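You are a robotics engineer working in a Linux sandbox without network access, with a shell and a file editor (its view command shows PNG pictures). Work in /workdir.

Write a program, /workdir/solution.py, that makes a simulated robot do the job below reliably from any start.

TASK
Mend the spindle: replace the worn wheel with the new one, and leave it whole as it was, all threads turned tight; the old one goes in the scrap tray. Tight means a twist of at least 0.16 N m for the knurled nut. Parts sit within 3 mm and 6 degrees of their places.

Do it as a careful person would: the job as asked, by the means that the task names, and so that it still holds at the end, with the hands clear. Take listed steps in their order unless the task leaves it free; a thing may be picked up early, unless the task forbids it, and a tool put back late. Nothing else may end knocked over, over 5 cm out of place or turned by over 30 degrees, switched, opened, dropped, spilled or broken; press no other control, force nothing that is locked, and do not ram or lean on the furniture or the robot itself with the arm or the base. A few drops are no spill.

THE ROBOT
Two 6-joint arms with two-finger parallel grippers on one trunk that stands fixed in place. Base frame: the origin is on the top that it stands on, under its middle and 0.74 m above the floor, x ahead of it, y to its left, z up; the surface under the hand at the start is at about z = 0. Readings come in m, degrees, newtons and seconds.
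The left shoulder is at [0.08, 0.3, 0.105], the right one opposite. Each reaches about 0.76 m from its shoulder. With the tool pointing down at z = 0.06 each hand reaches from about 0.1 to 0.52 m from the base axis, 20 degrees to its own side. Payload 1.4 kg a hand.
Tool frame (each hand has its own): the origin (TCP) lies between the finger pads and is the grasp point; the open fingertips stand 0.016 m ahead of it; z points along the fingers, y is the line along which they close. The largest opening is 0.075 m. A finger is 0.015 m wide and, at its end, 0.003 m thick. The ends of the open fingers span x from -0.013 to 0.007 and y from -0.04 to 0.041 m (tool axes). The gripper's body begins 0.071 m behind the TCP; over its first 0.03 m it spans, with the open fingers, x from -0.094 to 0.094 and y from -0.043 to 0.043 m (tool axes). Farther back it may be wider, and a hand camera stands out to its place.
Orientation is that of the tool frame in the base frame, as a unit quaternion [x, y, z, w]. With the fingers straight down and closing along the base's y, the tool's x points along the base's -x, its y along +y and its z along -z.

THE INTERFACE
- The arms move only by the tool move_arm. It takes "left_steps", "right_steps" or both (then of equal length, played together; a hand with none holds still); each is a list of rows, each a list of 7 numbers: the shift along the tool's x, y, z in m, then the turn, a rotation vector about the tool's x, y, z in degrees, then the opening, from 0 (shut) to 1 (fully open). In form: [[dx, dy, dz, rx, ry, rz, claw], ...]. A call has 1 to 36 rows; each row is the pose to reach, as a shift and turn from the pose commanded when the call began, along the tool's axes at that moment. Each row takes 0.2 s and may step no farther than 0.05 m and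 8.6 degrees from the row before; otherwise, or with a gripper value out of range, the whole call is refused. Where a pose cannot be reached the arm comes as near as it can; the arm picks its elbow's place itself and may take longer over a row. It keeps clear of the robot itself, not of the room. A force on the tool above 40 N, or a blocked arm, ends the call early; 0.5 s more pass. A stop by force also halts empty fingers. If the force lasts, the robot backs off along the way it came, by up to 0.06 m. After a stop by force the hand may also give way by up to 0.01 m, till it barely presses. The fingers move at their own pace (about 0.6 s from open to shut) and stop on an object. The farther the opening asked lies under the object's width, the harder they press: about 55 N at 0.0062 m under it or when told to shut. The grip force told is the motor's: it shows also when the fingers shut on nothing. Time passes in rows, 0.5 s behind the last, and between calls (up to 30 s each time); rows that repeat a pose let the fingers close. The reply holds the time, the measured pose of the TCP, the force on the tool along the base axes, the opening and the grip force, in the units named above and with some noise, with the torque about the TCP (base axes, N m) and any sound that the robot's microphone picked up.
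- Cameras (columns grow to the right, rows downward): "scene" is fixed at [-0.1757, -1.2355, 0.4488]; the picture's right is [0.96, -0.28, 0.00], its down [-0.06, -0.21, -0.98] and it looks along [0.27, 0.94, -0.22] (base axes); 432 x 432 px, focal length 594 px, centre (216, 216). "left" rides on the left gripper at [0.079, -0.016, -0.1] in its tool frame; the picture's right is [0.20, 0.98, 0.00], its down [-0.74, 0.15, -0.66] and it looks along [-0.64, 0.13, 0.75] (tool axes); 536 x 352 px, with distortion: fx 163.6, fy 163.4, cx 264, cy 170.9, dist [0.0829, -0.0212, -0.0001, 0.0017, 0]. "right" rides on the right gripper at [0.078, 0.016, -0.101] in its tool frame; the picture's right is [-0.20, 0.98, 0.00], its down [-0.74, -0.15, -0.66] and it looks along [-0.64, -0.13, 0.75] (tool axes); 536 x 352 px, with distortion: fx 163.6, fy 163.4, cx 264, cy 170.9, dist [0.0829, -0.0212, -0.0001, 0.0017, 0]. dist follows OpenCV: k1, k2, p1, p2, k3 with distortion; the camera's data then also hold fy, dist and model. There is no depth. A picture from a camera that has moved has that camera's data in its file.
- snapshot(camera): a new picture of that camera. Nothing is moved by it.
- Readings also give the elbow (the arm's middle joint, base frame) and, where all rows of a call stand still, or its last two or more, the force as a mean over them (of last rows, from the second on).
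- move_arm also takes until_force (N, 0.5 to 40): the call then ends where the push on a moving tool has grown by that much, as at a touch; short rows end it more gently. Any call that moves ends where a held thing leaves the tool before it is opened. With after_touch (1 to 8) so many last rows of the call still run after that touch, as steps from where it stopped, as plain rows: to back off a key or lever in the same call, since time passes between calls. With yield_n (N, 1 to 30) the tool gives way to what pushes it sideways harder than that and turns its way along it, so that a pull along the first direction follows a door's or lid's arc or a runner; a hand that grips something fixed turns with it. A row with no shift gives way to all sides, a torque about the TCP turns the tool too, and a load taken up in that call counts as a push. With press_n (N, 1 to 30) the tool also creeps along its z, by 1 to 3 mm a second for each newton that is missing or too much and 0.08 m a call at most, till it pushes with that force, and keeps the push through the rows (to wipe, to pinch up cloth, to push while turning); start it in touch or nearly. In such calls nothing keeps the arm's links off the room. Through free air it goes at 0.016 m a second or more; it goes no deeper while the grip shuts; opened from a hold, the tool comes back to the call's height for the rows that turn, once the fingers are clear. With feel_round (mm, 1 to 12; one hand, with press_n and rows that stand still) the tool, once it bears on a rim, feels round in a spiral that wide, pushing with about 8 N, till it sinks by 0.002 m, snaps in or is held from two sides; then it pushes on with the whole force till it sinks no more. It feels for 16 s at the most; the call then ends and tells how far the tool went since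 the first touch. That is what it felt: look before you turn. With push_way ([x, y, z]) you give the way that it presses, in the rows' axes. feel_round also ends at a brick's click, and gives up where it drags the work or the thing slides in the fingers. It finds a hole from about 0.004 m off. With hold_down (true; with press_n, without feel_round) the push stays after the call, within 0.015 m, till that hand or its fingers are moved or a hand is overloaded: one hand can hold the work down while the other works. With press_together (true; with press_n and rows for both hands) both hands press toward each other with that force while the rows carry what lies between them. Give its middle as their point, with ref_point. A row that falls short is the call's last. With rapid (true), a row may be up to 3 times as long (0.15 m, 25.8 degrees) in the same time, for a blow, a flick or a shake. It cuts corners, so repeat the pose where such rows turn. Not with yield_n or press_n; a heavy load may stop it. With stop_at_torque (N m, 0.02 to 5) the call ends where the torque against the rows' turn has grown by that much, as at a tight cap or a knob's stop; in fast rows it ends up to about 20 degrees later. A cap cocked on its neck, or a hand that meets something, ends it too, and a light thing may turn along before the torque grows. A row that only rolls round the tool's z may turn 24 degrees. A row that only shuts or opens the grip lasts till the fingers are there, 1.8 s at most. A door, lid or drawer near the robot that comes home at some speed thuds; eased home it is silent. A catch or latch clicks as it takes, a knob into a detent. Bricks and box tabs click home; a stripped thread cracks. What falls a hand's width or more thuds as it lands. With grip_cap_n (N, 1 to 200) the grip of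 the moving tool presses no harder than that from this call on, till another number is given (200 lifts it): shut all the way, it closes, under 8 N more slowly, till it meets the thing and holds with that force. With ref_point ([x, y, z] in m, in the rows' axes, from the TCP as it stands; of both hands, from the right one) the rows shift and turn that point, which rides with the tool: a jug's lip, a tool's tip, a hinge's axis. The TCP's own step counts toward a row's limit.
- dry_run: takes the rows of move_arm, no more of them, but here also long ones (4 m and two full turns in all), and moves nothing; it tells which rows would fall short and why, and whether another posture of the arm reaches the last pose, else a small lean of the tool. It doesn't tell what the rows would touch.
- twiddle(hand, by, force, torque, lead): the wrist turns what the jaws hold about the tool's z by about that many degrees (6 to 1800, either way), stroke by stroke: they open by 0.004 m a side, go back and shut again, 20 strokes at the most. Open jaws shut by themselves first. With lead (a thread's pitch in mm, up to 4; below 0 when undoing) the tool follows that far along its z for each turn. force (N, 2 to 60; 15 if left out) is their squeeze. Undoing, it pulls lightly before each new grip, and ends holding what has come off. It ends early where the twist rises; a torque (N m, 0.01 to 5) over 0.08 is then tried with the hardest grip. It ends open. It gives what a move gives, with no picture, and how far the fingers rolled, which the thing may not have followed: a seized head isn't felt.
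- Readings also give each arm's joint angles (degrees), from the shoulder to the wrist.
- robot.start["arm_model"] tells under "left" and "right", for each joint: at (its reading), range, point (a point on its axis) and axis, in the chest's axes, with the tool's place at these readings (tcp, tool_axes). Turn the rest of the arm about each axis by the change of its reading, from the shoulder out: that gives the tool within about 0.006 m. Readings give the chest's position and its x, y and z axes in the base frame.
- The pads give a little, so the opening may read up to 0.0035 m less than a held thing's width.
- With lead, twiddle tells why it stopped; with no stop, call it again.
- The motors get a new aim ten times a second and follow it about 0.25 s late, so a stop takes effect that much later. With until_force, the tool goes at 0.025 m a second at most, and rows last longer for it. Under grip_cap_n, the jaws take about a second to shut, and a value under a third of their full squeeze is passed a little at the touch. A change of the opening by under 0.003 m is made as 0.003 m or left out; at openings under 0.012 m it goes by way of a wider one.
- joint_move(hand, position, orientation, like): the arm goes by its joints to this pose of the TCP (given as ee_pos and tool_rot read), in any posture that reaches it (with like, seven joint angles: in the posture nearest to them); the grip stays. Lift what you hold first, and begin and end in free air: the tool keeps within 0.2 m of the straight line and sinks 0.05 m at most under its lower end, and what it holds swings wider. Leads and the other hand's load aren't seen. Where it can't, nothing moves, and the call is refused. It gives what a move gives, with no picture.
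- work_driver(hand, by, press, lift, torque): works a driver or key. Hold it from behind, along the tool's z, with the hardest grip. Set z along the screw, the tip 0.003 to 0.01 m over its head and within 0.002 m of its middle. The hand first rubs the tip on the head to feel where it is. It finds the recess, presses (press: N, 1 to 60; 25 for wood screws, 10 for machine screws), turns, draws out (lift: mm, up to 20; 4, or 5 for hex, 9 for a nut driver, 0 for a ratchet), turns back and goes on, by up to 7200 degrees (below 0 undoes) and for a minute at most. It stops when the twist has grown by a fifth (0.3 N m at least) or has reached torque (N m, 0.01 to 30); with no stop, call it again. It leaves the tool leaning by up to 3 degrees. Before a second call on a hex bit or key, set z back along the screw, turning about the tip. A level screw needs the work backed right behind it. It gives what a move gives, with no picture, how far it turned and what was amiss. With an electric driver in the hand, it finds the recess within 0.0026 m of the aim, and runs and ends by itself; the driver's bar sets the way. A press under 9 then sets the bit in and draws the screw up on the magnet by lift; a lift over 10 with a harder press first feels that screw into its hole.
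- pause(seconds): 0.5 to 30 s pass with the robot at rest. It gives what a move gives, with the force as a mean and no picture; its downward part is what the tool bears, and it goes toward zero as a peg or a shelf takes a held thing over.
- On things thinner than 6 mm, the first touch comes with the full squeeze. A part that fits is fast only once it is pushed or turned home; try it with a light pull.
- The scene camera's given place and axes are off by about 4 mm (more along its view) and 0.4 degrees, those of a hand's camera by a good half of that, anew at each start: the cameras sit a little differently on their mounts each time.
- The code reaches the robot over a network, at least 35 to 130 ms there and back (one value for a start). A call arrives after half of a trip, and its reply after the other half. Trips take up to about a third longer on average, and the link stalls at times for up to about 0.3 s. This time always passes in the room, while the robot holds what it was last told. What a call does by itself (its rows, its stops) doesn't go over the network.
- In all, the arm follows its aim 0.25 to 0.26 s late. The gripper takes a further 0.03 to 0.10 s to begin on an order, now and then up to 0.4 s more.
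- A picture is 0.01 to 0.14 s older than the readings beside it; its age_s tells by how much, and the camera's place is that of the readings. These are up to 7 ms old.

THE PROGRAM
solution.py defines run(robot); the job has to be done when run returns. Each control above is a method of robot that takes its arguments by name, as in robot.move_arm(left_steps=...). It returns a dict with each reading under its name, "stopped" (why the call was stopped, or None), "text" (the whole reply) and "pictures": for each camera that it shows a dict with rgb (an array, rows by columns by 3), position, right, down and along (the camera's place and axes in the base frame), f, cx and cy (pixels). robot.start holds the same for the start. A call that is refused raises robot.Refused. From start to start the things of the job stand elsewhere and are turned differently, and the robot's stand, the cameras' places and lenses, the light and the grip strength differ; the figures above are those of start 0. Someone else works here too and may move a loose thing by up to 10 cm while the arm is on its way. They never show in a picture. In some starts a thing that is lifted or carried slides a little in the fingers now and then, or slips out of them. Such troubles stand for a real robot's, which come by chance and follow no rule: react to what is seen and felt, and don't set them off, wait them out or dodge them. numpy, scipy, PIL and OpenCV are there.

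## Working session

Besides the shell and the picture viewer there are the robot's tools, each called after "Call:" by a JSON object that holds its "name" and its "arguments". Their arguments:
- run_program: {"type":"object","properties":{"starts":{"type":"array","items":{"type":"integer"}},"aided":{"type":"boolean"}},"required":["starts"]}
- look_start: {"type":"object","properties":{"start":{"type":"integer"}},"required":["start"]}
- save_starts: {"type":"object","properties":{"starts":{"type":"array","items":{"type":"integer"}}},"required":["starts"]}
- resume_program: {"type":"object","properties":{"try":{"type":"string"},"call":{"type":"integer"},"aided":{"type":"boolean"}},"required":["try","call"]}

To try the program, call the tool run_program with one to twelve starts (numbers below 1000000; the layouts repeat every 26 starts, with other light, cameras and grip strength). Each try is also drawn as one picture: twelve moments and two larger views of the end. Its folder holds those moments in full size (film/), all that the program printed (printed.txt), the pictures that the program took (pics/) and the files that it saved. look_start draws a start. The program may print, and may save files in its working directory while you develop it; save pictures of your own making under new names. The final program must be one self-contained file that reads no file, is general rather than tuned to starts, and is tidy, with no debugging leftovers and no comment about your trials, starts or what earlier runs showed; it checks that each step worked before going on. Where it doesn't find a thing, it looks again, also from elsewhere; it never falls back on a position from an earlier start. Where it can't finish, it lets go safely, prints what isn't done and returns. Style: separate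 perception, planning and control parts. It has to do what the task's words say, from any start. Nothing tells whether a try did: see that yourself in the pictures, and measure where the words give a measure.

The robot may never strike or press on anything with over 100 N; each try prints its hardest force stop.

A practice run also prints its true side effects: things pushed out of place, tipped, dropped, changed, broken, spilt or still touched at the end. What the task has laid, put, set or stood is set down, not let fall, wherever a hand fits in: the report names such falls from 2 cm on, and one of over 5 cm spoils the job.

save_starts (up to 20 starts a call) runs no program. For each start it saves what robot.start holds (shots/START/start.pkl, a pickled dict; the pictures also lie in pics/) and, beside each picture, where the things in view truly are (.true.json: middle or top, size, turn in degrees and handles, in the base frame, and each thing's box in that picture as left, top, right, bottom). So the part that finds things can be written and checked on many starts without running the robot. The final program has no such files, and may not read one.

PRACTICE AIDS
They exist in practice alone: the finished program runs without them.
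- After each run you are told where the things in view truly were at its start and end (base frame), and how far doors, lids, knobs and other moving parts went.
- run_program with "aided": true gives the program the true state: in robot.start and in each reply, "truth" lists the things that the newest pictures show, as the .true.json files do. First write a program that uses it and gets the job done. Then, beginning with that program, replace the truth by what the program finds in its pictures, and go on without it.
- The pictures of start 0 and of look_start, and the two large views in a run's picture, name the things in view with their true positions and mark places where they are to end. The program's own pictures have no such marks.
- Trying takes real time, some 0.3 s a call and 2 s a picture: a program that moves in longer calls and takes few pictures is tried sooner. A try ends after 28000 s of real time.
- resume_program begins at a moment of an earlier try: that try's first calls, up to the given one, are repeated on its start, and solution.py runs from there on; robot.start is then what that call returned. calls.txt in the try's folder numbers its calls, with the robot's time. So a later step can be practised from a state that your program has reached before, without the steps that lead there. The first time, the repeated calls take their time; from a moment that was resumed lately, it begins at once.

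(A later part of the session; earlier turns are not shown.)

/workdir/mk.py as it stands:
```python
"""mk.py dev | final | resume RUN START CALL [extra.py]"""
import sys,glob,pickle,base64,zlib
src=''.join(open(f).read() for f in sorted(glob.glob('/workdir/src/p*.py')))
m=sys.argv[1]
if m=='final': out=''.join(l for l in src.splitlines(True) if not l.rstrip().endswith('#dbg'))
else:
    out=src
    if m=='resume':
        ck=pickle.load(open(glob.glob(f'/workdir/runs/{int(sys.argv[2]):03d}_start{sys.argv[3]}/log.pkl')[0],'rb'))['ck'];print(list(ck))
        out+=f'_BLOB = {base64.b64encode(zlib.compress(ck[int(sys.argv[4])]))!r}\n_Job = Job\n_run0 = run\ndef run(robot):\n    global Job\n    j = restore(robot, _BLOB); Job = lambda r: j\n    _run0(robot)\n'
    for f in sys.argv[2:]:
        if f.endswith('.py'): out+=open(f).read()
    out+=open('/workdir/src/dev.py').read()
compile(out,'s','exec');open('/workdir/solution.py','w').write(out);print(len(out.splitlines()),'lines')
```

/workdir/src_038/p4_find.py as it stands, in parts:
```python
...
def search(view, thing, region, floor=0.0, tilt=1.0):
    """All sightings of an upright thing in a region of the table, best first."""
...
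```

```bash
cd /workdir && cat > b2.py <<'E'
import re,glob,numpy as np
# jumps in the believed place of a loose thing that aren't explained by the robot
for f in sorted(glob.glob('runs/0[2-4]*/notes.txt')):
    last={};step='';out=[]
    for l in open(f):
        if m:=re.search(r'STEP (.*)',l): step=m[1]
        if m:=re.search(r'took ',l):
            last.pop(step.rsplit(' ',1)[0],None)
        if m:=re.search(r'TROUBLE the (.*) slipped',l): last.pop(m[1],None)
        if m:=re.search(r"\[(\d+) (\d+)s\]   (?:look at|find) (\D+?) \[(?:\('\[)? *(-?[\d.]+) +(-?[\d.]+)",l):
            p=np.array([float(m[4]),float(m[5])])
            if m[3] in last and np.linalg.norm(p-last[m[3]])>22: out.append(f'{m[3]} {np.linalg.norm(p-last[m[3]]):.0f}mm @{m[2]}s in "{step}"')
            last[m[3]]=p
    if out: print(f[5:-10],'; '.join(out[:3]))
E
python3 b2.py
```

```text
021_start47 flange 389mm @437s in ""
023_start42 flange 59mm @446s in "flange spindle"; flange 77mm @446s in "flange spindle"; flange 77mm @446s in "flange spindle"
023_start55 guard 50mm @656s in "guard spindle"
023_start58 new wheel 74mm @369s in "new wheel spindle"; new wheel 73mm @369s in "new wheel spindle"; new wheel 73mm @369s in "new wheel spindle"
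023_start60 guard 83mm @719s in "guard spindle"
023_start68 new wheel 30mm @389s in "new wheel spindle"
024_start62 guard 28mm @106s in "guard table"; guard 27mm @136s in "guard table"
027_start69 worn wheel 31mm @377s in "worn wheel tray"; worn wheel 23mm @435s in "worn wheel tray"; worn wheel 23mm @458s in "worn wheel tray"
027_start74 flange 70mm @423s in "flange spindle"; flange 71mm @423s in "flange spindle"; flange 71mm @423s in "flange spindle"
028_start69 worn wheel 26mm @396s in "worn wheel tray"
029_start80 new wheel 93mm @380s in "new wheel spindle"; new wheel 91mm @380s in "new wheel spindle"; new wheel 91mm @380s in "new wheel spindle"
029_start83 new wheel 80mm @368s in "new wheel spindle"; new wheel 102mm @368s in "new wheel spindle"; new wheel 102mm @368s in "new wheel spindle"
029_start86 guard 63mm @683s in "guard spindle"; guard 59mm @683s in "guard spindle"; guard 59mm @683s in "guard spindle"
030_start83 new wheel 101mm @368s in "new wheel spindle"; new wheel 101mm @368s in "new wheel spindle"; new wheel 59mm @394s in "new wheel spindle"
031_start83 new wheel 103mm @368s in "new wheel spindle"; new wheel 103mm @368s in "new wheel spindle"; new wheel 55mm @394s in "new wheel spindle"
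032_start96 new wheel 99mm @502s in "new wheel spindle"; new wheel 99mm @502s in "new wheel spindle"; new wheel 99mm @502s in "new wheel spindle"
034_start95 nut 537mm @510s in ""; nut 30mm @614s in "nut spindle"
035_start102 tray 43mm @351s in "worn wheel tray"; tray 35mm @361s in "worn wheel tray"; tray 33mm @371s in "worn wheel tray"
035_start103 guard 87mm @726s in "guard spindle"
035_start105 flange 66mm @416s in "flange spindle"; flange 65mm @416s in "flange spindle"; flange 65mm @416s in "flange spindle"
035_start106 guard 62mm @701s in "guard spindle"; guard 64mm @701s in "guard spindle"; guard 64mm @701s in "guard spindle"
037_start112 guard 94mm @776s in "guard spindle"; guard 94mm @776s in "guard spindle"; guard 94mm @776s in "guard spindle"
038_start126 new wheel 48mm @371s in "new wheel spindle"; new wheel 47mm @371s in "new wheel spindle"; new wheel 47mm @371s in "new wheel spindle"
038_start127 new wheel 29mm @379s in "new wheel spindle"
038_start131 flange 71mm @421s in "flange spindle"; flange 72mm @421s in "flange spindle"; flange 72mm @421s in "flange spindle"
038_start133 flange 52mm @394s in "flange spindle"; flange 52mm @394s in "flange spindle"; flange 52mm @394s in "flange spindle"
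038_start134 nut 72mm @464s in "nut spindle"; nut 70mm @464s in "nut spindle"; nut 70mm @464s in "nut spindle"
039_start137 flange 66mm @415s in "flange spindle"; flange 65mm @415s in "flange spindle"; flange 65mm @415s in "flange spindle"
039_start144 flange 61mm @413s in "flange spindle"; flange 60mm @413s in "flange spindle"; flange 60mm @413s in "flange spindle"
040_start148 nut 65mm @455s in "nut spindle"; nut 62mm @455s in "nut spindle"; nut 62mm @455s in "nut spindle"
040_start152 new wheel 75mm @378s in "new wheel spindle"; new wheel 75mm @378s in "new wheel spindle"; new wheel 75mm @378s in "new wheel spindle"
040_start155 new wheel 84mm @394s in "new wheel spindle"
```

```bash
cd /workdir && python3 mk.py final && python3 lint.py; grep -n "dbg\|note(\|truth\|open(\|pickle\|checkpoint\|fmt(\|tru(" solution.py; awk 'length>120' solution.py | wc -l; grep -n "#" solution.py | grep -v "====" | cut -c1-150; cp solution.py final_041.py; md5sum solution.py
```

```text
2083 lines
never loaded {'_', 'run'}
edges {'eye'}
undefined set()
0
21:# Geometry
112:# Models: the things as sets of simple solids
220:# The spindle's frame lies on the table under the shaft; the guard is open toward its -x.
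236:# What a search looks for first: a patch of this colour and radius at this height. Then it tries the yaws.
239:# A part's frame lies in the middle of its foot. On the spindle the foot meets the shaft or the pins at the height
240:# `entry` and rests at `seat`. The pads take the part where it is `width` wide, `pad` over its foot, from the
241:# opening `gap` and with the tool leaning by one of `tilts`.
302:# The leaflet's frame lies in the middle of its front foot edge; the sheet leans back toward +x.
308:# The gripper, in the tool's frame.
313:# Straight stretches of the open fingers' outline as the hand cameras see it (mm), and their outer side along y.
370:# Perception
373:# Colour classes: the middle and half width of the hue, then the ranges of saturation and value.
387:# A grey also ends where it gets lighter (1) or darker (-1).
457:# Visible edge samples of a model; an empty colour marks an edge with the same colour on both sides.
459:# A thing's pose in the camera's frame, the share of its outline that was met, and in how many samples.
607:# A thing with its pose on the table and in the camera's frame, and how well its outline was met.
664:        # Steel hardly stands out from the housing or the paper, but the bore in it does.
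828:    # Inside the guard the nut and the flange mirror its colour, so much of the outline may stay unmet.
839:    # The tilt of a small part hardly shows, so it is kept unless the part has clearly swung.
864:# Planning
874:# The height of a part's foot when it is clear of the shaft, and how far over a part or the tray the hand waits.
878:# Postures that a way may pass: the reach from the arm's base, the height and the tilt of the tool.
1191:            # Best it faces the arm as it does on the spindle.
1315:# Control
1318:# The push at which a move that may meet something is ended, in N.
1436:        # The arm's own shape is well known, so a gap to it counts fourfold.
1554:    # Postures for looking round: the heading toward the other arm, the reach, the height and the tilt.
1561:        # The pictures of the first look round, each with the joint readings.
1618:            # The table under a loose thing is free as soon as that is elsewhere.
1819:        # The two hands don't place a part quite alike, so each new plan may be followed farther.
2007:            # A nut that has fallen back on the thread's end may jam until it is turned in a little.
40c6ea8838b7f3677c36add77142e0c7  solution.py
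```

Call:
{"name": "run_program", "arguments": {"starts": [159,160,161,162,163,164,165,166,167,168,169,170]}}

```text
start 159: the program ran to its end; ended at 724 s after 428 calls; force stops 0; side effects: none; picture: runs/041_start159/film.png
truly, at the start (base frame, m): new wheel middle [0.234, -0.323, 0.016], turned 156.0 degrees; wheel flange middle [0.2, -0.17, 0.113], turned -90.0 degrees; wheel guard middle [0.2, -0.17, 0.117], turned -90.0 degrees; worn wheel middle [0.2, -0.17, 0.09], turned -90.0 degrees; scrap top [0.122, 0.056, 0.004], turned -92.0 degrees; leaflet middle [0.487, -0.186, 0.133], turned -101.0 degrees; tumbler lid middle [0.22, 0.565, 0.011], turned -90.0 degrees; scrap tray middle [0.122, 0.056, 0.015], turned -92.0 degrees
truly, at the end (base frame, m): new wheel middle [0.2, -0.17, 0.09], turned 175.0 degrees; wheel flange middle [0.2, -0.17, 0.113], turned -90.0 degrees; wheel guard middle [0.2, -0.17, 0.117], turned -90.0 degrees; worn wheel middle [0.123, 0.058, 0.02], turned -60.0 degrees; guide pillar middle [0.099, -0.695, 0.053], turned -90.0 degrees; guide pillar middle [0.051, -0.695, 0.053], turned -90.0 degrees; die bush middle [0.18, -0.75, 0.011], turned -90.0 degrees; punch middle [0.051, -0.74, 0.034], turned -90.0 degrees; die spring middle [0.245, -0.765, 0.015], turned -90.0 degrees; white tool block middle [0.075, -0.77, 0.013], turned -90.0 degrees; leaflet middle [0.487, -0.186, 0.133], turned -101.0 degrees; scrap tray middle [0.122, 0.056, 0.015], turned -92.0 degrees
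Trouble: the guard slipped out of the fingers.
The new wheel is on, the nut is tight, the guard is back and the worn wheel lies in the scrap tray.

start 160: the program ran to its end; ended at 764 s after 437 calls; force stops 0; side effects: none; picture: runs/041_start160/film.png
truly, at the start (base frame, m): new wheel middle [0.258, -0.197, 0.016], turned 102.0 degrees; wheel guard middle [0.2, -0.07, 0.117], turned -90.0 degrees; worn wheel middle [0.2, -0.07, 0.09], turned -90.0 degrees; scrap top [0.123, 0.105, 0.004], turned -83.0 degrees; leaflet middle [0.494, -0.047, 0.133], turned -99.0 degrees; scrap tray middle [0.123, 0.105, 0.015], turned -83.0 degrees; guide pillar middle [0.099, -0.595, 0.053], turned -90.0 degrees; die spring middle [0.245, -0.665, 0.015], turned -90.0 degrees; guide pillar middle [0.051, -0.595, 0.053], turned -90.0 degrees; punch middle [0.099, -0.64, 0.034], turned -90.0 degrees
truly, at the end (base frame, m): new wheel middle [0.2, -0.07, 0.09], turned 63.0 degrees; wheel flange middle [0.2, -0.07, 0.113], turned -91.0 degrees; wheel guard middle [0.2, -0.07, 0.117], turned -90.0 degrees; worn wheel middle [0.123, 0.111, 0.02], turned -62.0 degrees; guide pillar middle [0.099, -0.595, 0.053], turned -90.0 degrees; guide pillar middle [0.051, -0.595, 0.053], turned -90.0 degrees; die bush middle [0.18, -0.65, 0.011], turned -90.0 degrees; punch middle [0.051, -0.64, 0.034], turned -90.0 degrees; die spring middle [0.245, -0.665, 0.015], turned -90.0 degrees; white tool block middle [0.075, -0.67, 0.013], turned -90.0 degrees; scrap tray middle [0.123, 0.105, 0.015], turned -83.0 degrees
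Trouble: the new wheel slipped out of the fingers.
The new wheel is on, the nut is tight, the guard is back and the worn wheel lies in the scrap tray.

start 161: the program ran to its end; ended at 749 s after 416 calls; force stops 0; side effects: none; picture: runs/041_start161/film.png
truly, at the start (base frame, m): new wheel middle [0.192, -0.216, 0.016], turned 87.0 degrees; wheel flange middle [0.2, -0.07, 0.113], turned -90.0 degrees; wheel guard middle [0.2, -0.07, 0.117], turned -90.0 degrees; worn wheel middle [0.2, -0.07, 0.09], turned -90.0 degrees; leaflet middle [0.415, -0.074, 0.133], turned -89.0 degrees; scrap tray middle [0.193, 0.19, 0.015], turned -79.0 degrees; guide pillar middle [0.099, -0.595, 0.053], turned -90.0 degrees; die spring middle [0.245, -0.665, 0.015], turned -90.0 degrees; die bush middle [0.18, -0.65, 0.011], turned -90.0 degrees; guide pillar middle [0.051, -0.595, 0.053], turned -90.0 degrees; punch middle [0.099, -0.64, 0.034], turned -90.0 degrees; tumbler lid middle [0.22, 0.665, 0.011], turned -90.0 degrees
truly, at the end (base frame, m): new wheel middle [0.2, -0.07, 0.09], turned 69.0 degrees; wheel flange middle [0.2, -0.07, 0.113], turned -91.0 degrees; wheel guard middle [0.2, -0.07, 0.117], turned -90.0 degrees; worn wheel middle [0.192, 0.194, 0.02], turned -70.0 degrees; scrap top [0.193, 0.19, 0.004], turned -79.0 degrees; guide pillar middle [0.099, -0.595, 0.053], turned -90.0 degrees; guide pillar middle [0.051, -0.595, 0.053], turned -90.0 degrees; punch middle [0.099, -0.64, 0.034], turned -90.0 degrees; die bush middle [0.18, -0.65, 0.011], turned -90.0 degrees; die spring middle [0.245, -0.665, 0.015], turned -90.0 degrees; punch middle [0.051, -0.64, 0.034], turned -90.0 degrees; scrap tray middle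 [0.193, 0.19, 0.015], turned -79.0 degrees; white tool block middle [0.075, -0.67, 0.013], turned -90.0 degrees; leaflet middle [0.415, -0.074, 0.133], turned -89.0 degrees
The new wheel is on, the nut is tight, the guard is back and the worn wheel lies in the scrap tray.

start 162: the program ran to its end; ended at 730 s after 418 calls; force stops 0; side effects: none; picture: runs/041_start162/film.png
truly, at the start (base frame, m): new wheel middle [0.026, -0.131, 0.016], turned -56.0 degrees; wheel flange middle [0.2, 0.03, 0.113], turned -90.0 degrees; wheel guard middle [0.2, 0.03, 0.117], turned -90.0 degrees; worn wheel middle [0.2, 0.03, 0.09], turned -90.0 degrees; scrap top [0.241, 0.243, 0.004], turned -49.0 degrees; scrap tray middle [0.241, 0.243, 0.015], turned -49.0 degrees; leaflet middle [0.487, -0.104, 0.133], turned -98.0 degrees; guide pillar middle [0.099, -0.495, 0.053], turned -90.0 degrees; die spring middle [0.245, -0.565, 0.015], turned -90.0 degrees; die bush middle [0.18, -0.55, 0.011], turned -90.0 degrees; punch middle [0.099, -0.54, 0.034], turned -90.0 degrees; guide pillar middle [0.051, -0.495, 0.053], turned -90.0 degrees; punch middle [0.051, -0.54, 0.034], turned -90.0 degrees; white tool block middle [0.075, -0.57, 0.013], turned -90.0 degrees; lid knob middle [0.15, 0.62, 0.01], turned -90.0 degrees
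truly, at the end (base frame, m): new wheel middle [0.2, 0.03, 0.09], turned -66.0 degrees; wheel flange middle [0.2, 0.03, 0.113], turned -90.0 degrees; wheel guard middle [0.2, 0.03, 0.117], turned -90.0 degrees; worn wheel middle [0.239, 0.245, 0.02], turned -31.0 degrees; scrap top [0.241, 0.243, 0.004], turned -49.0 degrees; guide pillar middle [0.099, -0.495, 0.053], turned -90.0 degrees; punch middle [0.099, -0.54, 0.034], turned -90.0 degrees; guide pillar middle [0.051, -0.495, 0.053], turned -90.0 degrees; die bush middle [0.18, -0.55, 0.011], turned -90.0 degrees; die spring middle [0.245, -0.565, 0.015], turned -90.0 degrees; punch middle [0.051, -0.54, 0.034], turned -90.0 degrees; lid knob middle [0.15, 0.62, 0.01], turned -90.0 degrees; white tool block middle [0.075, -0.57, 0.013], turned -90.0 degrees; scrap tray middle [0.241, 0.243, 0.015], turned -49.0 degrees; bowl nut middle [0.035, 0.62, 0.014], turned -90.0 degrees; thick washer middle [0.035, 0.685, 0.017], turned -90.0 degrees
The new wheel is on, the nut is tight, the guard is back and the worn wheel lies in the scrap tray.

start 163: the program ran to its end; ended at 746 s after 419 calls; force stops 0; side effects: none; picture: runs/041_start163/film.png
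truly, at the start (base frame, m): new wheel middle [0.168, -0.435, 0.016], turned -25.0 degrees; wheel flange middle [0.2, -0.17, 0.113], turned -90.0 degrees; wheel guard middle [0.2, -0.17, 0.117], turned -90.0 degrees; worn wheel middle [0.2, -0.17, 0.09], turned -90.0 degrees; scrap top [0.215, 0.075, 0.004], turned -51.0 degrees; leaflet middle [0.459, -0.083, 0.133], turned -93.0 degrees; scrap tray middle [0.215, 0.075, 0.015], turned -51.0 degrees; tumbler lid middle [0.22, 0.565, 0.011], turned -90.0 degrees
truly, at the end (base frame, m): new wheel middle [0.2, -0.17, 0.09], turned 95.0 degrees; wheel flange middle [0.2, -0.17, 0.113], turned -101.0 degrees; wheel guard middle [0.2, -0.17, 0.117], turned -90.0 degrees; worn wheel middle [0.217, 0.077, 0.02], turned -59.0 degrees; scrap top [0.215, 0.075, 0.004], turned -51.0 degrees; guide pillar middle [0.099, -0.695, 0.053], turned -90.0 degrees; guide pillar middle [0.051, -0.695, 0.053], turned -90.0 degrees; die bush middle [0.18, -0.75, 0.011], turned -90.0 degrees; punch middle [0.051, -0.74, 0.034], turned -90.0 degrees; die spring middle [0.245, -0.765, 0.015], turned -90.0 degrees; white tool block middle [0.075, -0.77, 0.013], turned -90.0 degrees; scrap tray middle [0.215, 0.075, 0.015], turned -51.0 degrees
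The new wheel is on, the nut is tight, the guard is back and the worn wheel lies in the scrap tray.

start 164: the program ran to its end; ended at 824 s after 447 calls; force stops 0; side effects: none; picture: runs/041_start164/film.png
truly, at the start (base frame, m): new wheel middle [0.246, -0.272, 0.016], turned 173.0 degrees; wheel flange middle [0.2, -0.07, 0.113], turned -90.0 degrees; wheel guard middle [0.2, -0.07, 0.117], turned -90.0 degrees; worn wheel middle [0.2, -0.07, 0.09], turned -90.0 degrees; scrap tray middle [0.186, 0.22, 0.015], turned -100.0 degrees; leaflet middle [0.462, -0.077, 0.133], turned -91.0 degrees; guide pillar middle [0.099, -0.595, 0.053], turned -90.0 degrees; die spring middle [0.245, -0.665, 0.015], turned -90.0 degrees; guide pillar middle [0.051, -0.595, 0.053], turned -90.0 degrees; punch middle [0.099, -0.64, 0.034], turned -90.0 degrees; punch middle [0.051, -0.64, 0.034], turned -90.0 degrees
truly, at the end (base frame, m): new wheel middle [0.2, -0.07, 0.09], turned -107.0 degrees; wheel flange middle [0.2, -0.07, 0.113], turned -81.0 degrees; wheel guard middle [0.2, -0.07, 0.117], turned -90.0 degrees; worn wheel middle [0.189, 0.22, 0.02], turned -12.0 degrees; scrap top [0.186, 0.22, 0.004], turned -100.0 degrees; guide pillar middle [0.099, -0.595, 0.053], turned -90.0 degrees; guide pillar middle [0.051, -0.595, 0.053], turned -90.0 degrees; punch middle [0.099, -0.64, 0.034], turned -90.0 degrees; die bush middle [0.18, -0.65, 0.011], turned -90.0 degrees; scrap tray middle [0.186, 0.22, 0.015], turned -100.0 degrees; die spring middle [0.245, -0.665, 0.015], turned -90.0 degrees; punch middle [0.051, -0.64, 0.034], turned -90.0 degrees; white tool block middle [0.075, -0.67, 0.013], turned -90.0 degrees
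Trouble: the guard slipped out of the fingers.
The new wheel is on, the nut is tight, the guard is back and the worn wheel lies in the scrap tray.

start 165: the program ran to its end; ended at 762 s after 440 calls; force stops 0; side effects: none; picture: runs/041_start165/film.png
truly, at the start (base frame, m): new wheel middle [0.118, -0.457, 0.016], turned -47.0 degrees; wheel guard middle [0.2, -0.17, 0.117], turned -90.0 degrees; worn wheel middle [0.2, -0.17, 0.09], turned -90.0 degrees; scrap top [0.283, 0.134, 0.004], turned -96.0 degrees; leaflet middle [0.449, -0.185, 0.133], turned -93.0 degrees; scrap tray middle [0.283, 0.134, 0.015], turned -96.0 degrees; lid knob middle [0.15, 0.42, 0.01], turned -90.0 degrees; tumbler lid middle [0.22, 0.565, 0.011], turned -90.0 degrees; spring board middle [0.035, 0.525, 0.01], turned -90.0 degrees
truly, at the end (base frame, m): new wheel middle [0.2, -0.17, 0.09], turned 94.0 degrees; wheel flange middle [0.2, -0.17, 0.113], turned -96.0 degrees; wheel guard middle [0.2, -0.17, 0.117], turned -90.0 degrees; worn wheel middle [0.284, 0.136, 0.02], turned -80.0 degrees; scrap top [0.283, 0.134, 0.004], turned -96.0 degrees; lid knob middle [0.15, 0.42, 0.01], turned -90.0 degrees; tumbler lid middle [0.22, 0.565, 0.011], turned -90.0 degrees; spring board middle [0.035, 0.525, 0.01], turned -90.0 degrees; guide pillar middle [0.099, -0.695, 0.053], turned -90.0 degrees; guide pillar middle [0.051, -0.695, 0.053], turned -90.0 degrees; die bush middle [0.18, -0.75, 0.011], turned -90.0 degrees; scrap tray middle [0.283, 0.134, 0.015], turned -96.0 degrees; leaflet middle [0.449, -0.185, 0.133], turned -93.0 degrees; punch middle [0.051, -0.74, 0.034], turned -90.0 degrees; die spring middle [0.245, -0.765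, 0.015], turned -90.0 degrees; white tool block middle [0.075, -0.77, 0.013], turned -90.0 degrees
Trouble: the flange slipped out of the fingers.
The new wheel is on, the nut is tight, the guard is back and the worn wheel lies in the scrap tray.

start 166: the program ran to its end; ended at 761 s after 443 calls; force stops 0; side effects: none; picture: runs/041_start166/film.png
truly, at the start (base frame, m): new wheel middle [0.27, -0.081, 0.016], turned -167.0 degrees; wheel flange middle [0.2, 0.08, 0.113], turned -90.0 degrees; wheel guard middle [0.2, 0.08, 0.117], turned -90.0 degrees; worn wheel middle [0.2, 0.08, 0.09], turned -90.0 degrees; scrap top [0.24, 0.309, 0.004], turned -72.0 degrees; scrap tray middle [0.24, 0.309, 0.015], turned -72.0 degrees; leaflet middle [0.459, 0.146, 0.133], turned -94.0 degrees; die spring middle [0.245, -0.515, 0.015], turned -90.0 degrees
truly, at the end (base frame, m): new wheel middle [0.2, 0.08, 0.09], turned 179.0 degrees; wheel flange middle [0.2, 0.08, 0.113], turned -90.0 degrees; wheel guard middle [0.2, 0.08, 0.117], turned -90.0 degrees; worn wheel middle [0.242, 0.311, 0.02], turned -11.0 degrees; scrap top [0.24, 0.309, 0.004], turned -72.0 degrees; guide pillar middle [0.099, -0.445, 0.053], turned -90.0 degrees; punch middle [0.099, -0.49, 0.034], turned -90.0 degrees; die bush middle [0.18, -0.5, 0.011], turned -90.0 degrees; guide pillar middle [0.051, -0.445, 0.053], turned -90.0 degrees; die spring middle [0.245, -0.515, 0.015], turned -90.0 degrees; punch middle [0.051, -0.49, 0.034], turned -90.0 degrees; white tool block middle [0.075, -0.52, 0.013], turned -90.0 degrees; scrap tray middle [0.24, 0.309, 0.015], turned -72.0 degrees; leaflet middle [0.459, 0.146, 0.133], turned -94.0 degrees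; spring board middle [0.035, 0.775, 0.01], turned -90.0 degrees
Trouble: the new wheel slipped out of the fingers.
The new wheel is on, the nut is tight, the guard is back and the worn wheel lies in the scrap tray.

start 167: the program ran to its end; ended at 724 s after 428 calls; force stops 0; side effects: none; picture: runs/041_start167/film.png
truly, at the start (base frame, m): new wheel middle [0.304, -0.131, 0.016], turned -67.0 degrees; wheel guard middle [0.2, -0.07, 0.117], turned -90.0 degrees; worn wheel middle [0.2, -0.07, 0.09], turned -90.0 degrees; scrap top [0.235, 0.181, 0.004], turned -56.0 degrees; leaflet middle [0.459, -0.188, 0.133], turned -89.0 degrees; scrap tray middle [0.235, 0.181, 0.015], turned -56.0 degrees; lid knob middle [0.15, 0.52, 0.01], turned -90.0 degrees; die spring middle [0.245, -0.665, 0.015], turned -90.0 degrees; tumbler lid middle [0.22, 0.665, 0.011], turned -90.0 degrees
truly, at the end (base frame, m): new wheel middle [0.2, -0.07, 0.09], turned -18.0 degrees; wheel flange middle [0.2, -0.07, 0.113], turned -91.0 degrees; wheel guard middle [0.2, -0.07, 0.117], turned -90.0 degrees; worn wheel middle [0.234, 0.182, 0.02], turned -80.0 degrees; scrap top [0.235, 0.181, 0.004], turned -56.0 degrees; guide pillar middle [0.099, -0.595, 0.053], turned -90.0 degrees; guide pillar middle [0.051, -0.595, 0.053], turned -90.0 degrees; die bush middle [0.18, -0.65, 0.011], turned -90.0 degrees; tumbler lid middle [0.22, 0.665, 0.011], turned -90.0 degrees; punch middle [0.051, -0.64, 0.034], turned -90.0 degrees; die spring middle [0.245, -0.665, 0.015], turned -90.0 degrees; spring board middle [0.035, 0.625, 0.01], turned -90.0 degrees; white tool block middle [0.075, -0.67, 0.013], turned -90.0 degrees; scrap tray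 middle [0.235, 0.181, 0.015], turned -56.0 degrees; leaflet middle [0.459, -0.188, 0.133], turned -89.0 degrees
Trouble: the new wheel slipped out of the fingers.
The new wheel is on, the nut is tight, the guard is back and the worn wheel lies in the scrap tray.

start 168: the program ran to its end; ended at 733 s after 421 calls; force stops 0; side effects: none; picture: runs/041_start168/film.png
truly, at the start (base frame, m): new wheel middle [0.173, -0.482, 0.016], turned 146.0 degrees; wheel guard middle [0.2, -0.17, 0.117], turned -90.0 degrees; worn wheel middle [0.2, -0.17, 0.09], turned -90.0 degrees; scrap top [0.149, 0.059, 0.004], turned -86.0 degrees; leaflet middle [0.427, -0.105, 0.133], turned -88.0 degrees; lid knob middle [0.15, 0.42, 0.01], turned -90.0 degrees; tumbler lid middle [0.22, 0.565, 0.011], turned -90.0 degrees; scrap tray middle [0.149, 0.059, 0.015], turned -86.0 degrees; bowl nut middle [0.035, 0.42, 0.014], turned -90.0 degrees; thick washer middle [0.035, 0.485, 0.017], turned -90.0 degrees; coil spring middle [0.035, 0.53, 0.027], turned -90.0 degrees; spring board middle [0.035, 0.525, 0.01], turned -90.0 degrees
truly, at the end (base frame, m): new wheel middle [0.2, -0.17, 0.09], turned -115.0 degrees; wheel guard middle [0.2, -0.17, 0.117], turned -90.0 degrees; worn wheel middle [0.151, 0.063, 0.02], turned -50.0 degrees; scrap top [0.149, 0.059, 0.004], turned -86.0 degrees; lid knob middle [0.15, 0.42, 0.01], turned -90.0 degrees; tumbler lid middle [0.22, 0.565, 0.011], turned -90.0 degrees; bowl nut middle [0.035, 0.42, 0.014], turned -90.0 degrees; thick washer middle [0.035, 0.485, 0.017], turned -90.0 degrees; coil spring middle [0.035, 0.53, 0.027], turned -90.0 degrees; spring board middle [0.035, 0.525, 0.01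], turned -90.0 degrees; guide pillar middle [0.099, -0.695, 0.053], turned -90.0 degrees; guide pillar middle [0.051, -0.695, 0.053], turned -90.0 degrees; punch middle [0.099, -0.74, 0.034], turned -90.0 degrees; die bush middle [0.18, -0.75, 0.011], turned -90.0 degrees; punch middle [0.051, -0.74, 0.034], turned -90.0 degrees; die spring middle [0.245, -0.765, 0.015], turned -90.0 degrees
The new wheel is on, the nut is tight, the guard is back and the worn wheel lies in the scrap tray.

start 169: the program ran to its end; ended at 733 s after 418 calls; force stops 0; side effects: none; picture: runs/041_start169/film.png
truly, at the start (base frame, m): new wheel middle [0.249, -0.339, 0.016], turned -159.0 degrees; wheel flange middle [0.2, -0.17, 0.113], turned -90.0 degrees; wheel guard middle [0.2, -0.17, 0.117], turned -90.0 degrees; worn wheel middle [0.2, -0.17, 0.09], turned -90.0 degrees; scrap top [0.176, 0.129, 0.004], turned -78.0 degrees; leaflet middle [0.484, -0.078, 0.133], turned -88.0 degrees; lid knob middle [0.15, 0.42, 0.01], turned -90.0 degrees; scrap tray middle [0.176, 0.129, 0.015], turned -78.0 degrees; tumbler lid middle [0.22, 0.565, 0.011], turned -90.0 degrees
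truly, at the end (base frame, m): new wheel middle [0.2, -0.17, 0.09], turned -90.0 degrees; wheel flange middle [0.2, -0.17, 0.113], turned -89.0 degrees; wheel guard middle [0.2, -0.17, 0.117], turned -90.0 degrees; worn wheel middle [0.176, 0.13, 0.02], turned -60.0 degrees; lid knob middle [0.15, 0.42, 0.01], turned -90.0 degrees; guide pillar middle [0.099, -0.695, 0.053], turned -90.0 degrees; guide pillar middle [0.051, -0.695, 0.053], turned -90.0 degrees; die bush middle [0.18, -0.75, 0.011], turned -90.0 degrees; punch middle [0.051, -0.74, 0.034], turned -90.0 degrees; scrap tray middle [0.176, 0.129, 0.015], turned -78.0 degrees; die spring middle [0.245, -0.765, 0.015], turned -90.0 degrees; white tool block middle [0.075, -0.77, 0.013], turned -90.0 degrees
The new wheel is on, the nut is tight, the guard is back and the worn wheel lies in the scrap tray.

start 170: the program ran to its end; ended at 813 s after 450 calls; force stops 0; side effects: none; picture: runs/041_start170/film.png
truly, at the start (base frame, m): new wheel middle [0.225, -0.373, 0.016], turned -88.0 degrees; wheel flange middle [0.2, -0.17, 0.113], turned -90.0 degrees; wheel guard middle [0.2, -0.17, 0.117], turned -90.0 degrees; worn wheel middle [0.2, -0.17, 0.09], turned -90.0 degrees; scrap top [0.163, 0.1, 0.004], turned -96.0 degrees; leaflet middle [0.429, -0.143, 0.133], turned -91.0 degrees; scrap tray middle [0.163, 0.1, 0.015], turned -96.0 degrees; tumbler lid middle [0.22, 0.565, 0.011], turned -90.0 degrees
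truly, at the end (base frame, m): new wheel middle [0.2, -0.17, 0.09], turned 2.0 degrees; wheel flange middle [0.2, -0.17, 0.113], turned -90.0 degrees; wheel guard middle [0.2, -0.17, 0.117], turned -90.0 degrees; knurled nut middle [0.2, -0.17, 0.127], turned -40.0 degrees; worn wheel middle [0.164, 0.105, 0.02], turned -147.0 degrees; scrap top [0.162, 0.102, 0.004], turned -95.0 degrees; guide pillar middle [0.099, -0.695, 0.053], turned -90.0 degrees; guide pillar middle [0.051, -0.695, 0.053], turned -90.0 degrees; die bush middle [0.18, -0.75, 0.011], turned -90.0 degrees; punch middle [0.051, -0.74, 0.034], turned -90.0 degrees; die spring middle [0.245, -0.765, 0.015], turned -90.0 degrees; scrap tray middle [0.162, 0.102, 0.015], turned -95.0 degrees; leaflet middle [0.429, -0.143, 0.133], turned -91.0 degrees; white tool block middle [0.075, -0.77, 0.013], turned -90.0 degrees
Trouble: the worn wheel slipped out of the fingers.
The new wheel is on, the nut is tight, the guard is back and the worn wheel lies in the scrap tray.
```

```bash
cd /workdir && ls runs/041_start170/pics | tail -4; ls runs/041_start170/film; python3 - <<'E'
import glob,cv2,numpy as np
T=[]
for s in range(159,171):
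    f=sorted(glob.glob(f'runs/041_start{s}/pics/*.png'),key=lambda x:int(x.split('/')[-1].split('_')[0]))[-1]
    im=cv2.imread(f)[20:260,130:400]
    im=cv2.resize(im[::-1,::-1],None,fx=1.5,fy=1.5,interpolation=cv2.INTER_CUBIC)
    im=np.clip(im*1.4,0,255).astype(np.uint8)
    cv2.putText(im,str(s),(5,22),0,0.7,(0,255,255),2);T.append(im)
cv2.imwrite('v/end041.png',np.vstack([np.hstack(T[i:i+4]) for i in (0,4,8)]))
E
```

```text
493_right.json
493_right.png
497_right.json
497_right.png
00_0s.png
01_23s.png
02_77s.png
03_104s.png
04_139s.png
05_200s.png
06_256s.png
07_356s.png
08_446s.png
09_550s.png
10_756s.png
11_813s.png
```

View /workdir/runs/041_start170/film.png

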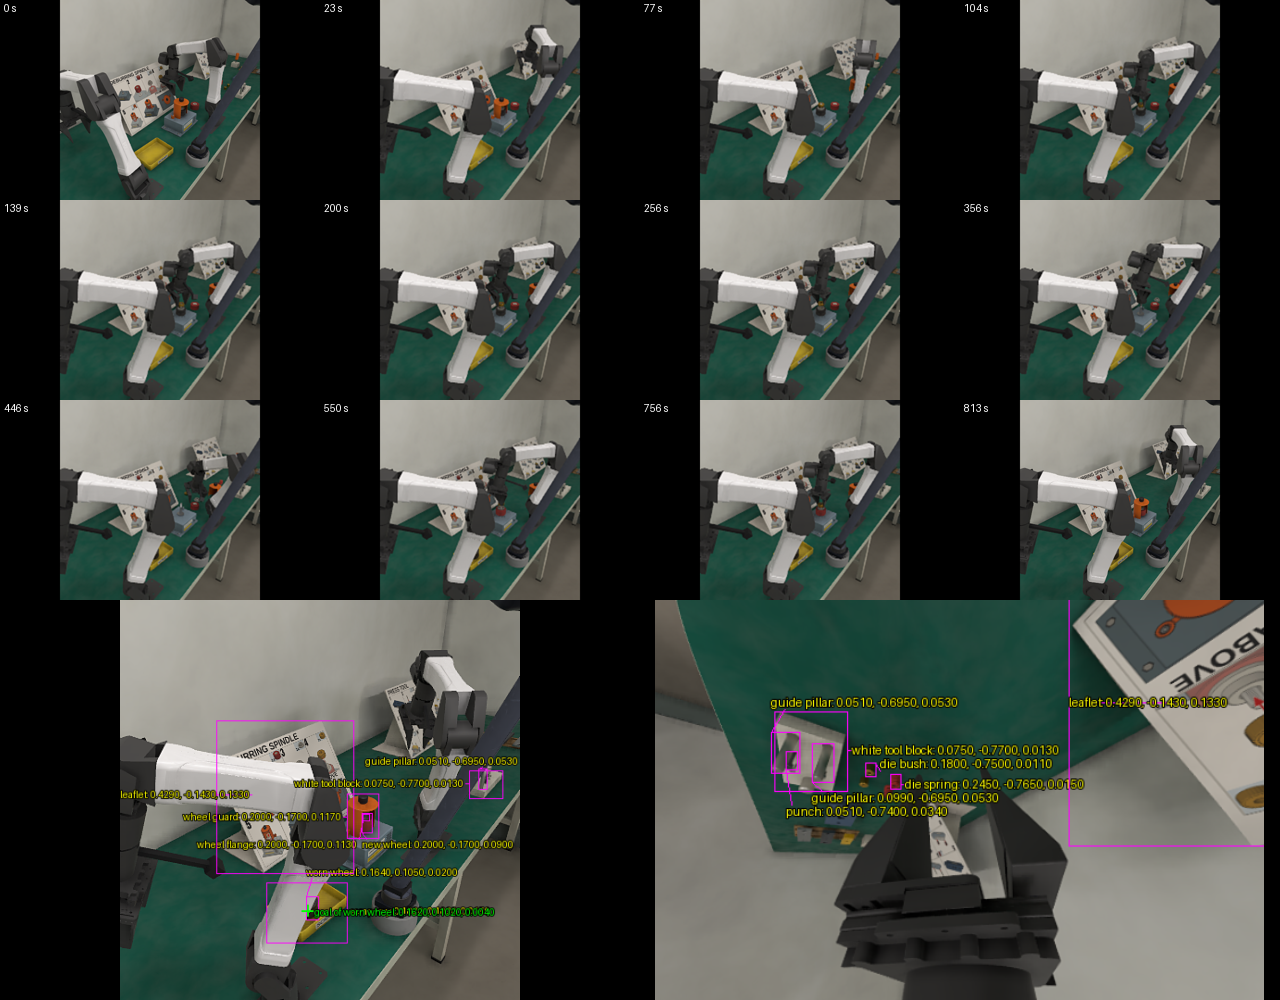

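View /workdir/v/end041.png

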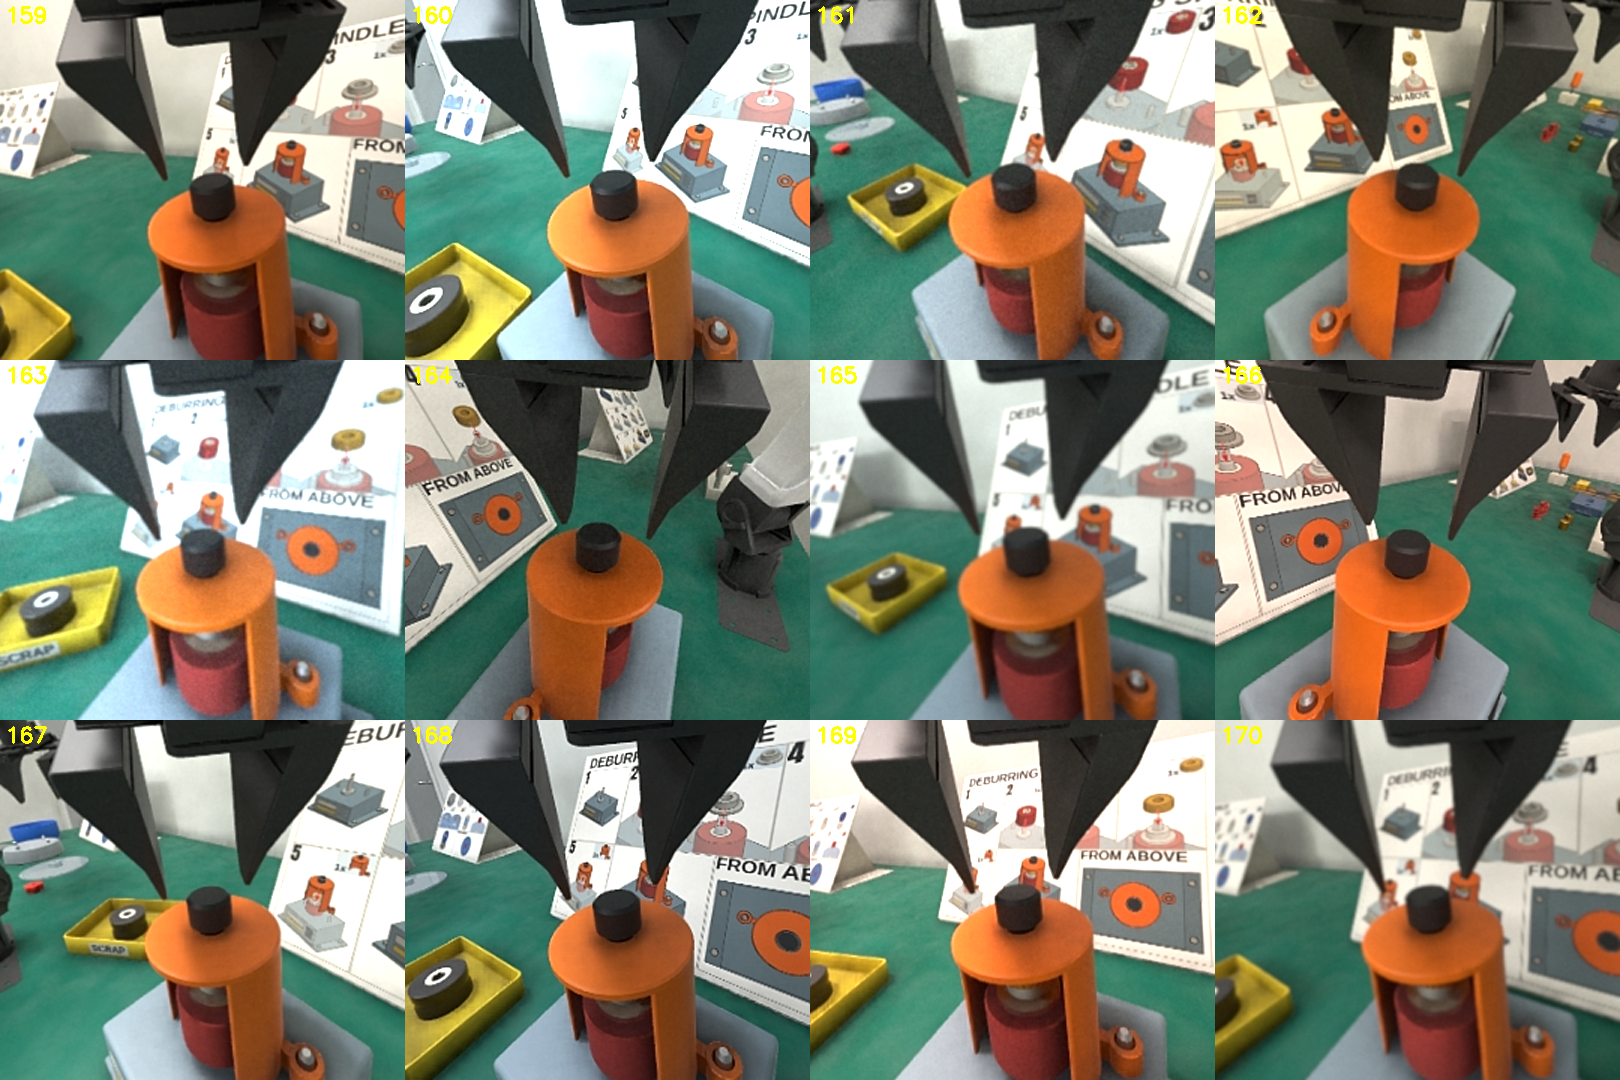

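```bash
cd /workdir && python3 - <<'E'
import glob,cv2,json,numpy as np
T=[]
SP={159:-.17,160:-.07,161:-.07,162:.03,163:-.17,164:-.07,165:-.17,166:.08,167:-.07,168:-.17,169:-.17,170:-.17}
for s in range(159,171):
    F=sorted(glob.glob(f'runs/041_start{s}/pics/*.png'),key=lambda x:int(x.split('/')[-1].split('_')[0]))
    for f in F[::-1]:
        im=cv2.imread(f);h=cv2.cvtColor(im[40:200,200:330],cv2.COLOR_BGR2HSV)
        org=((h[...,0]>7)&(h[...,0]<16)&(h[...,1]>170)).mean();red=(((h[...,0]<5)|(h[...,0]>174))&(h[...,1]>110)).mean()
        if org<0.03 and red>0.05: break
    im=cv2.resize(im[30:190,175:355][::-1,::-1],None,fx=2,fy=2,interpolation=cv2.INTER_CUBIC)
    im=np.clip(im*1.4,0,255).astype(np.uint8)
    cv2.putText(im,f'{s} {f.split("/")[-1][:-4]}',(5,22),0,0.6,(0,255,255),2);T.append(im)
cv2.imwrite('v/nut041.png',np.vstack([np.hstack(T[i:i+4]) for i in (0,4,8)]))
E
```

```text
(no output)
```

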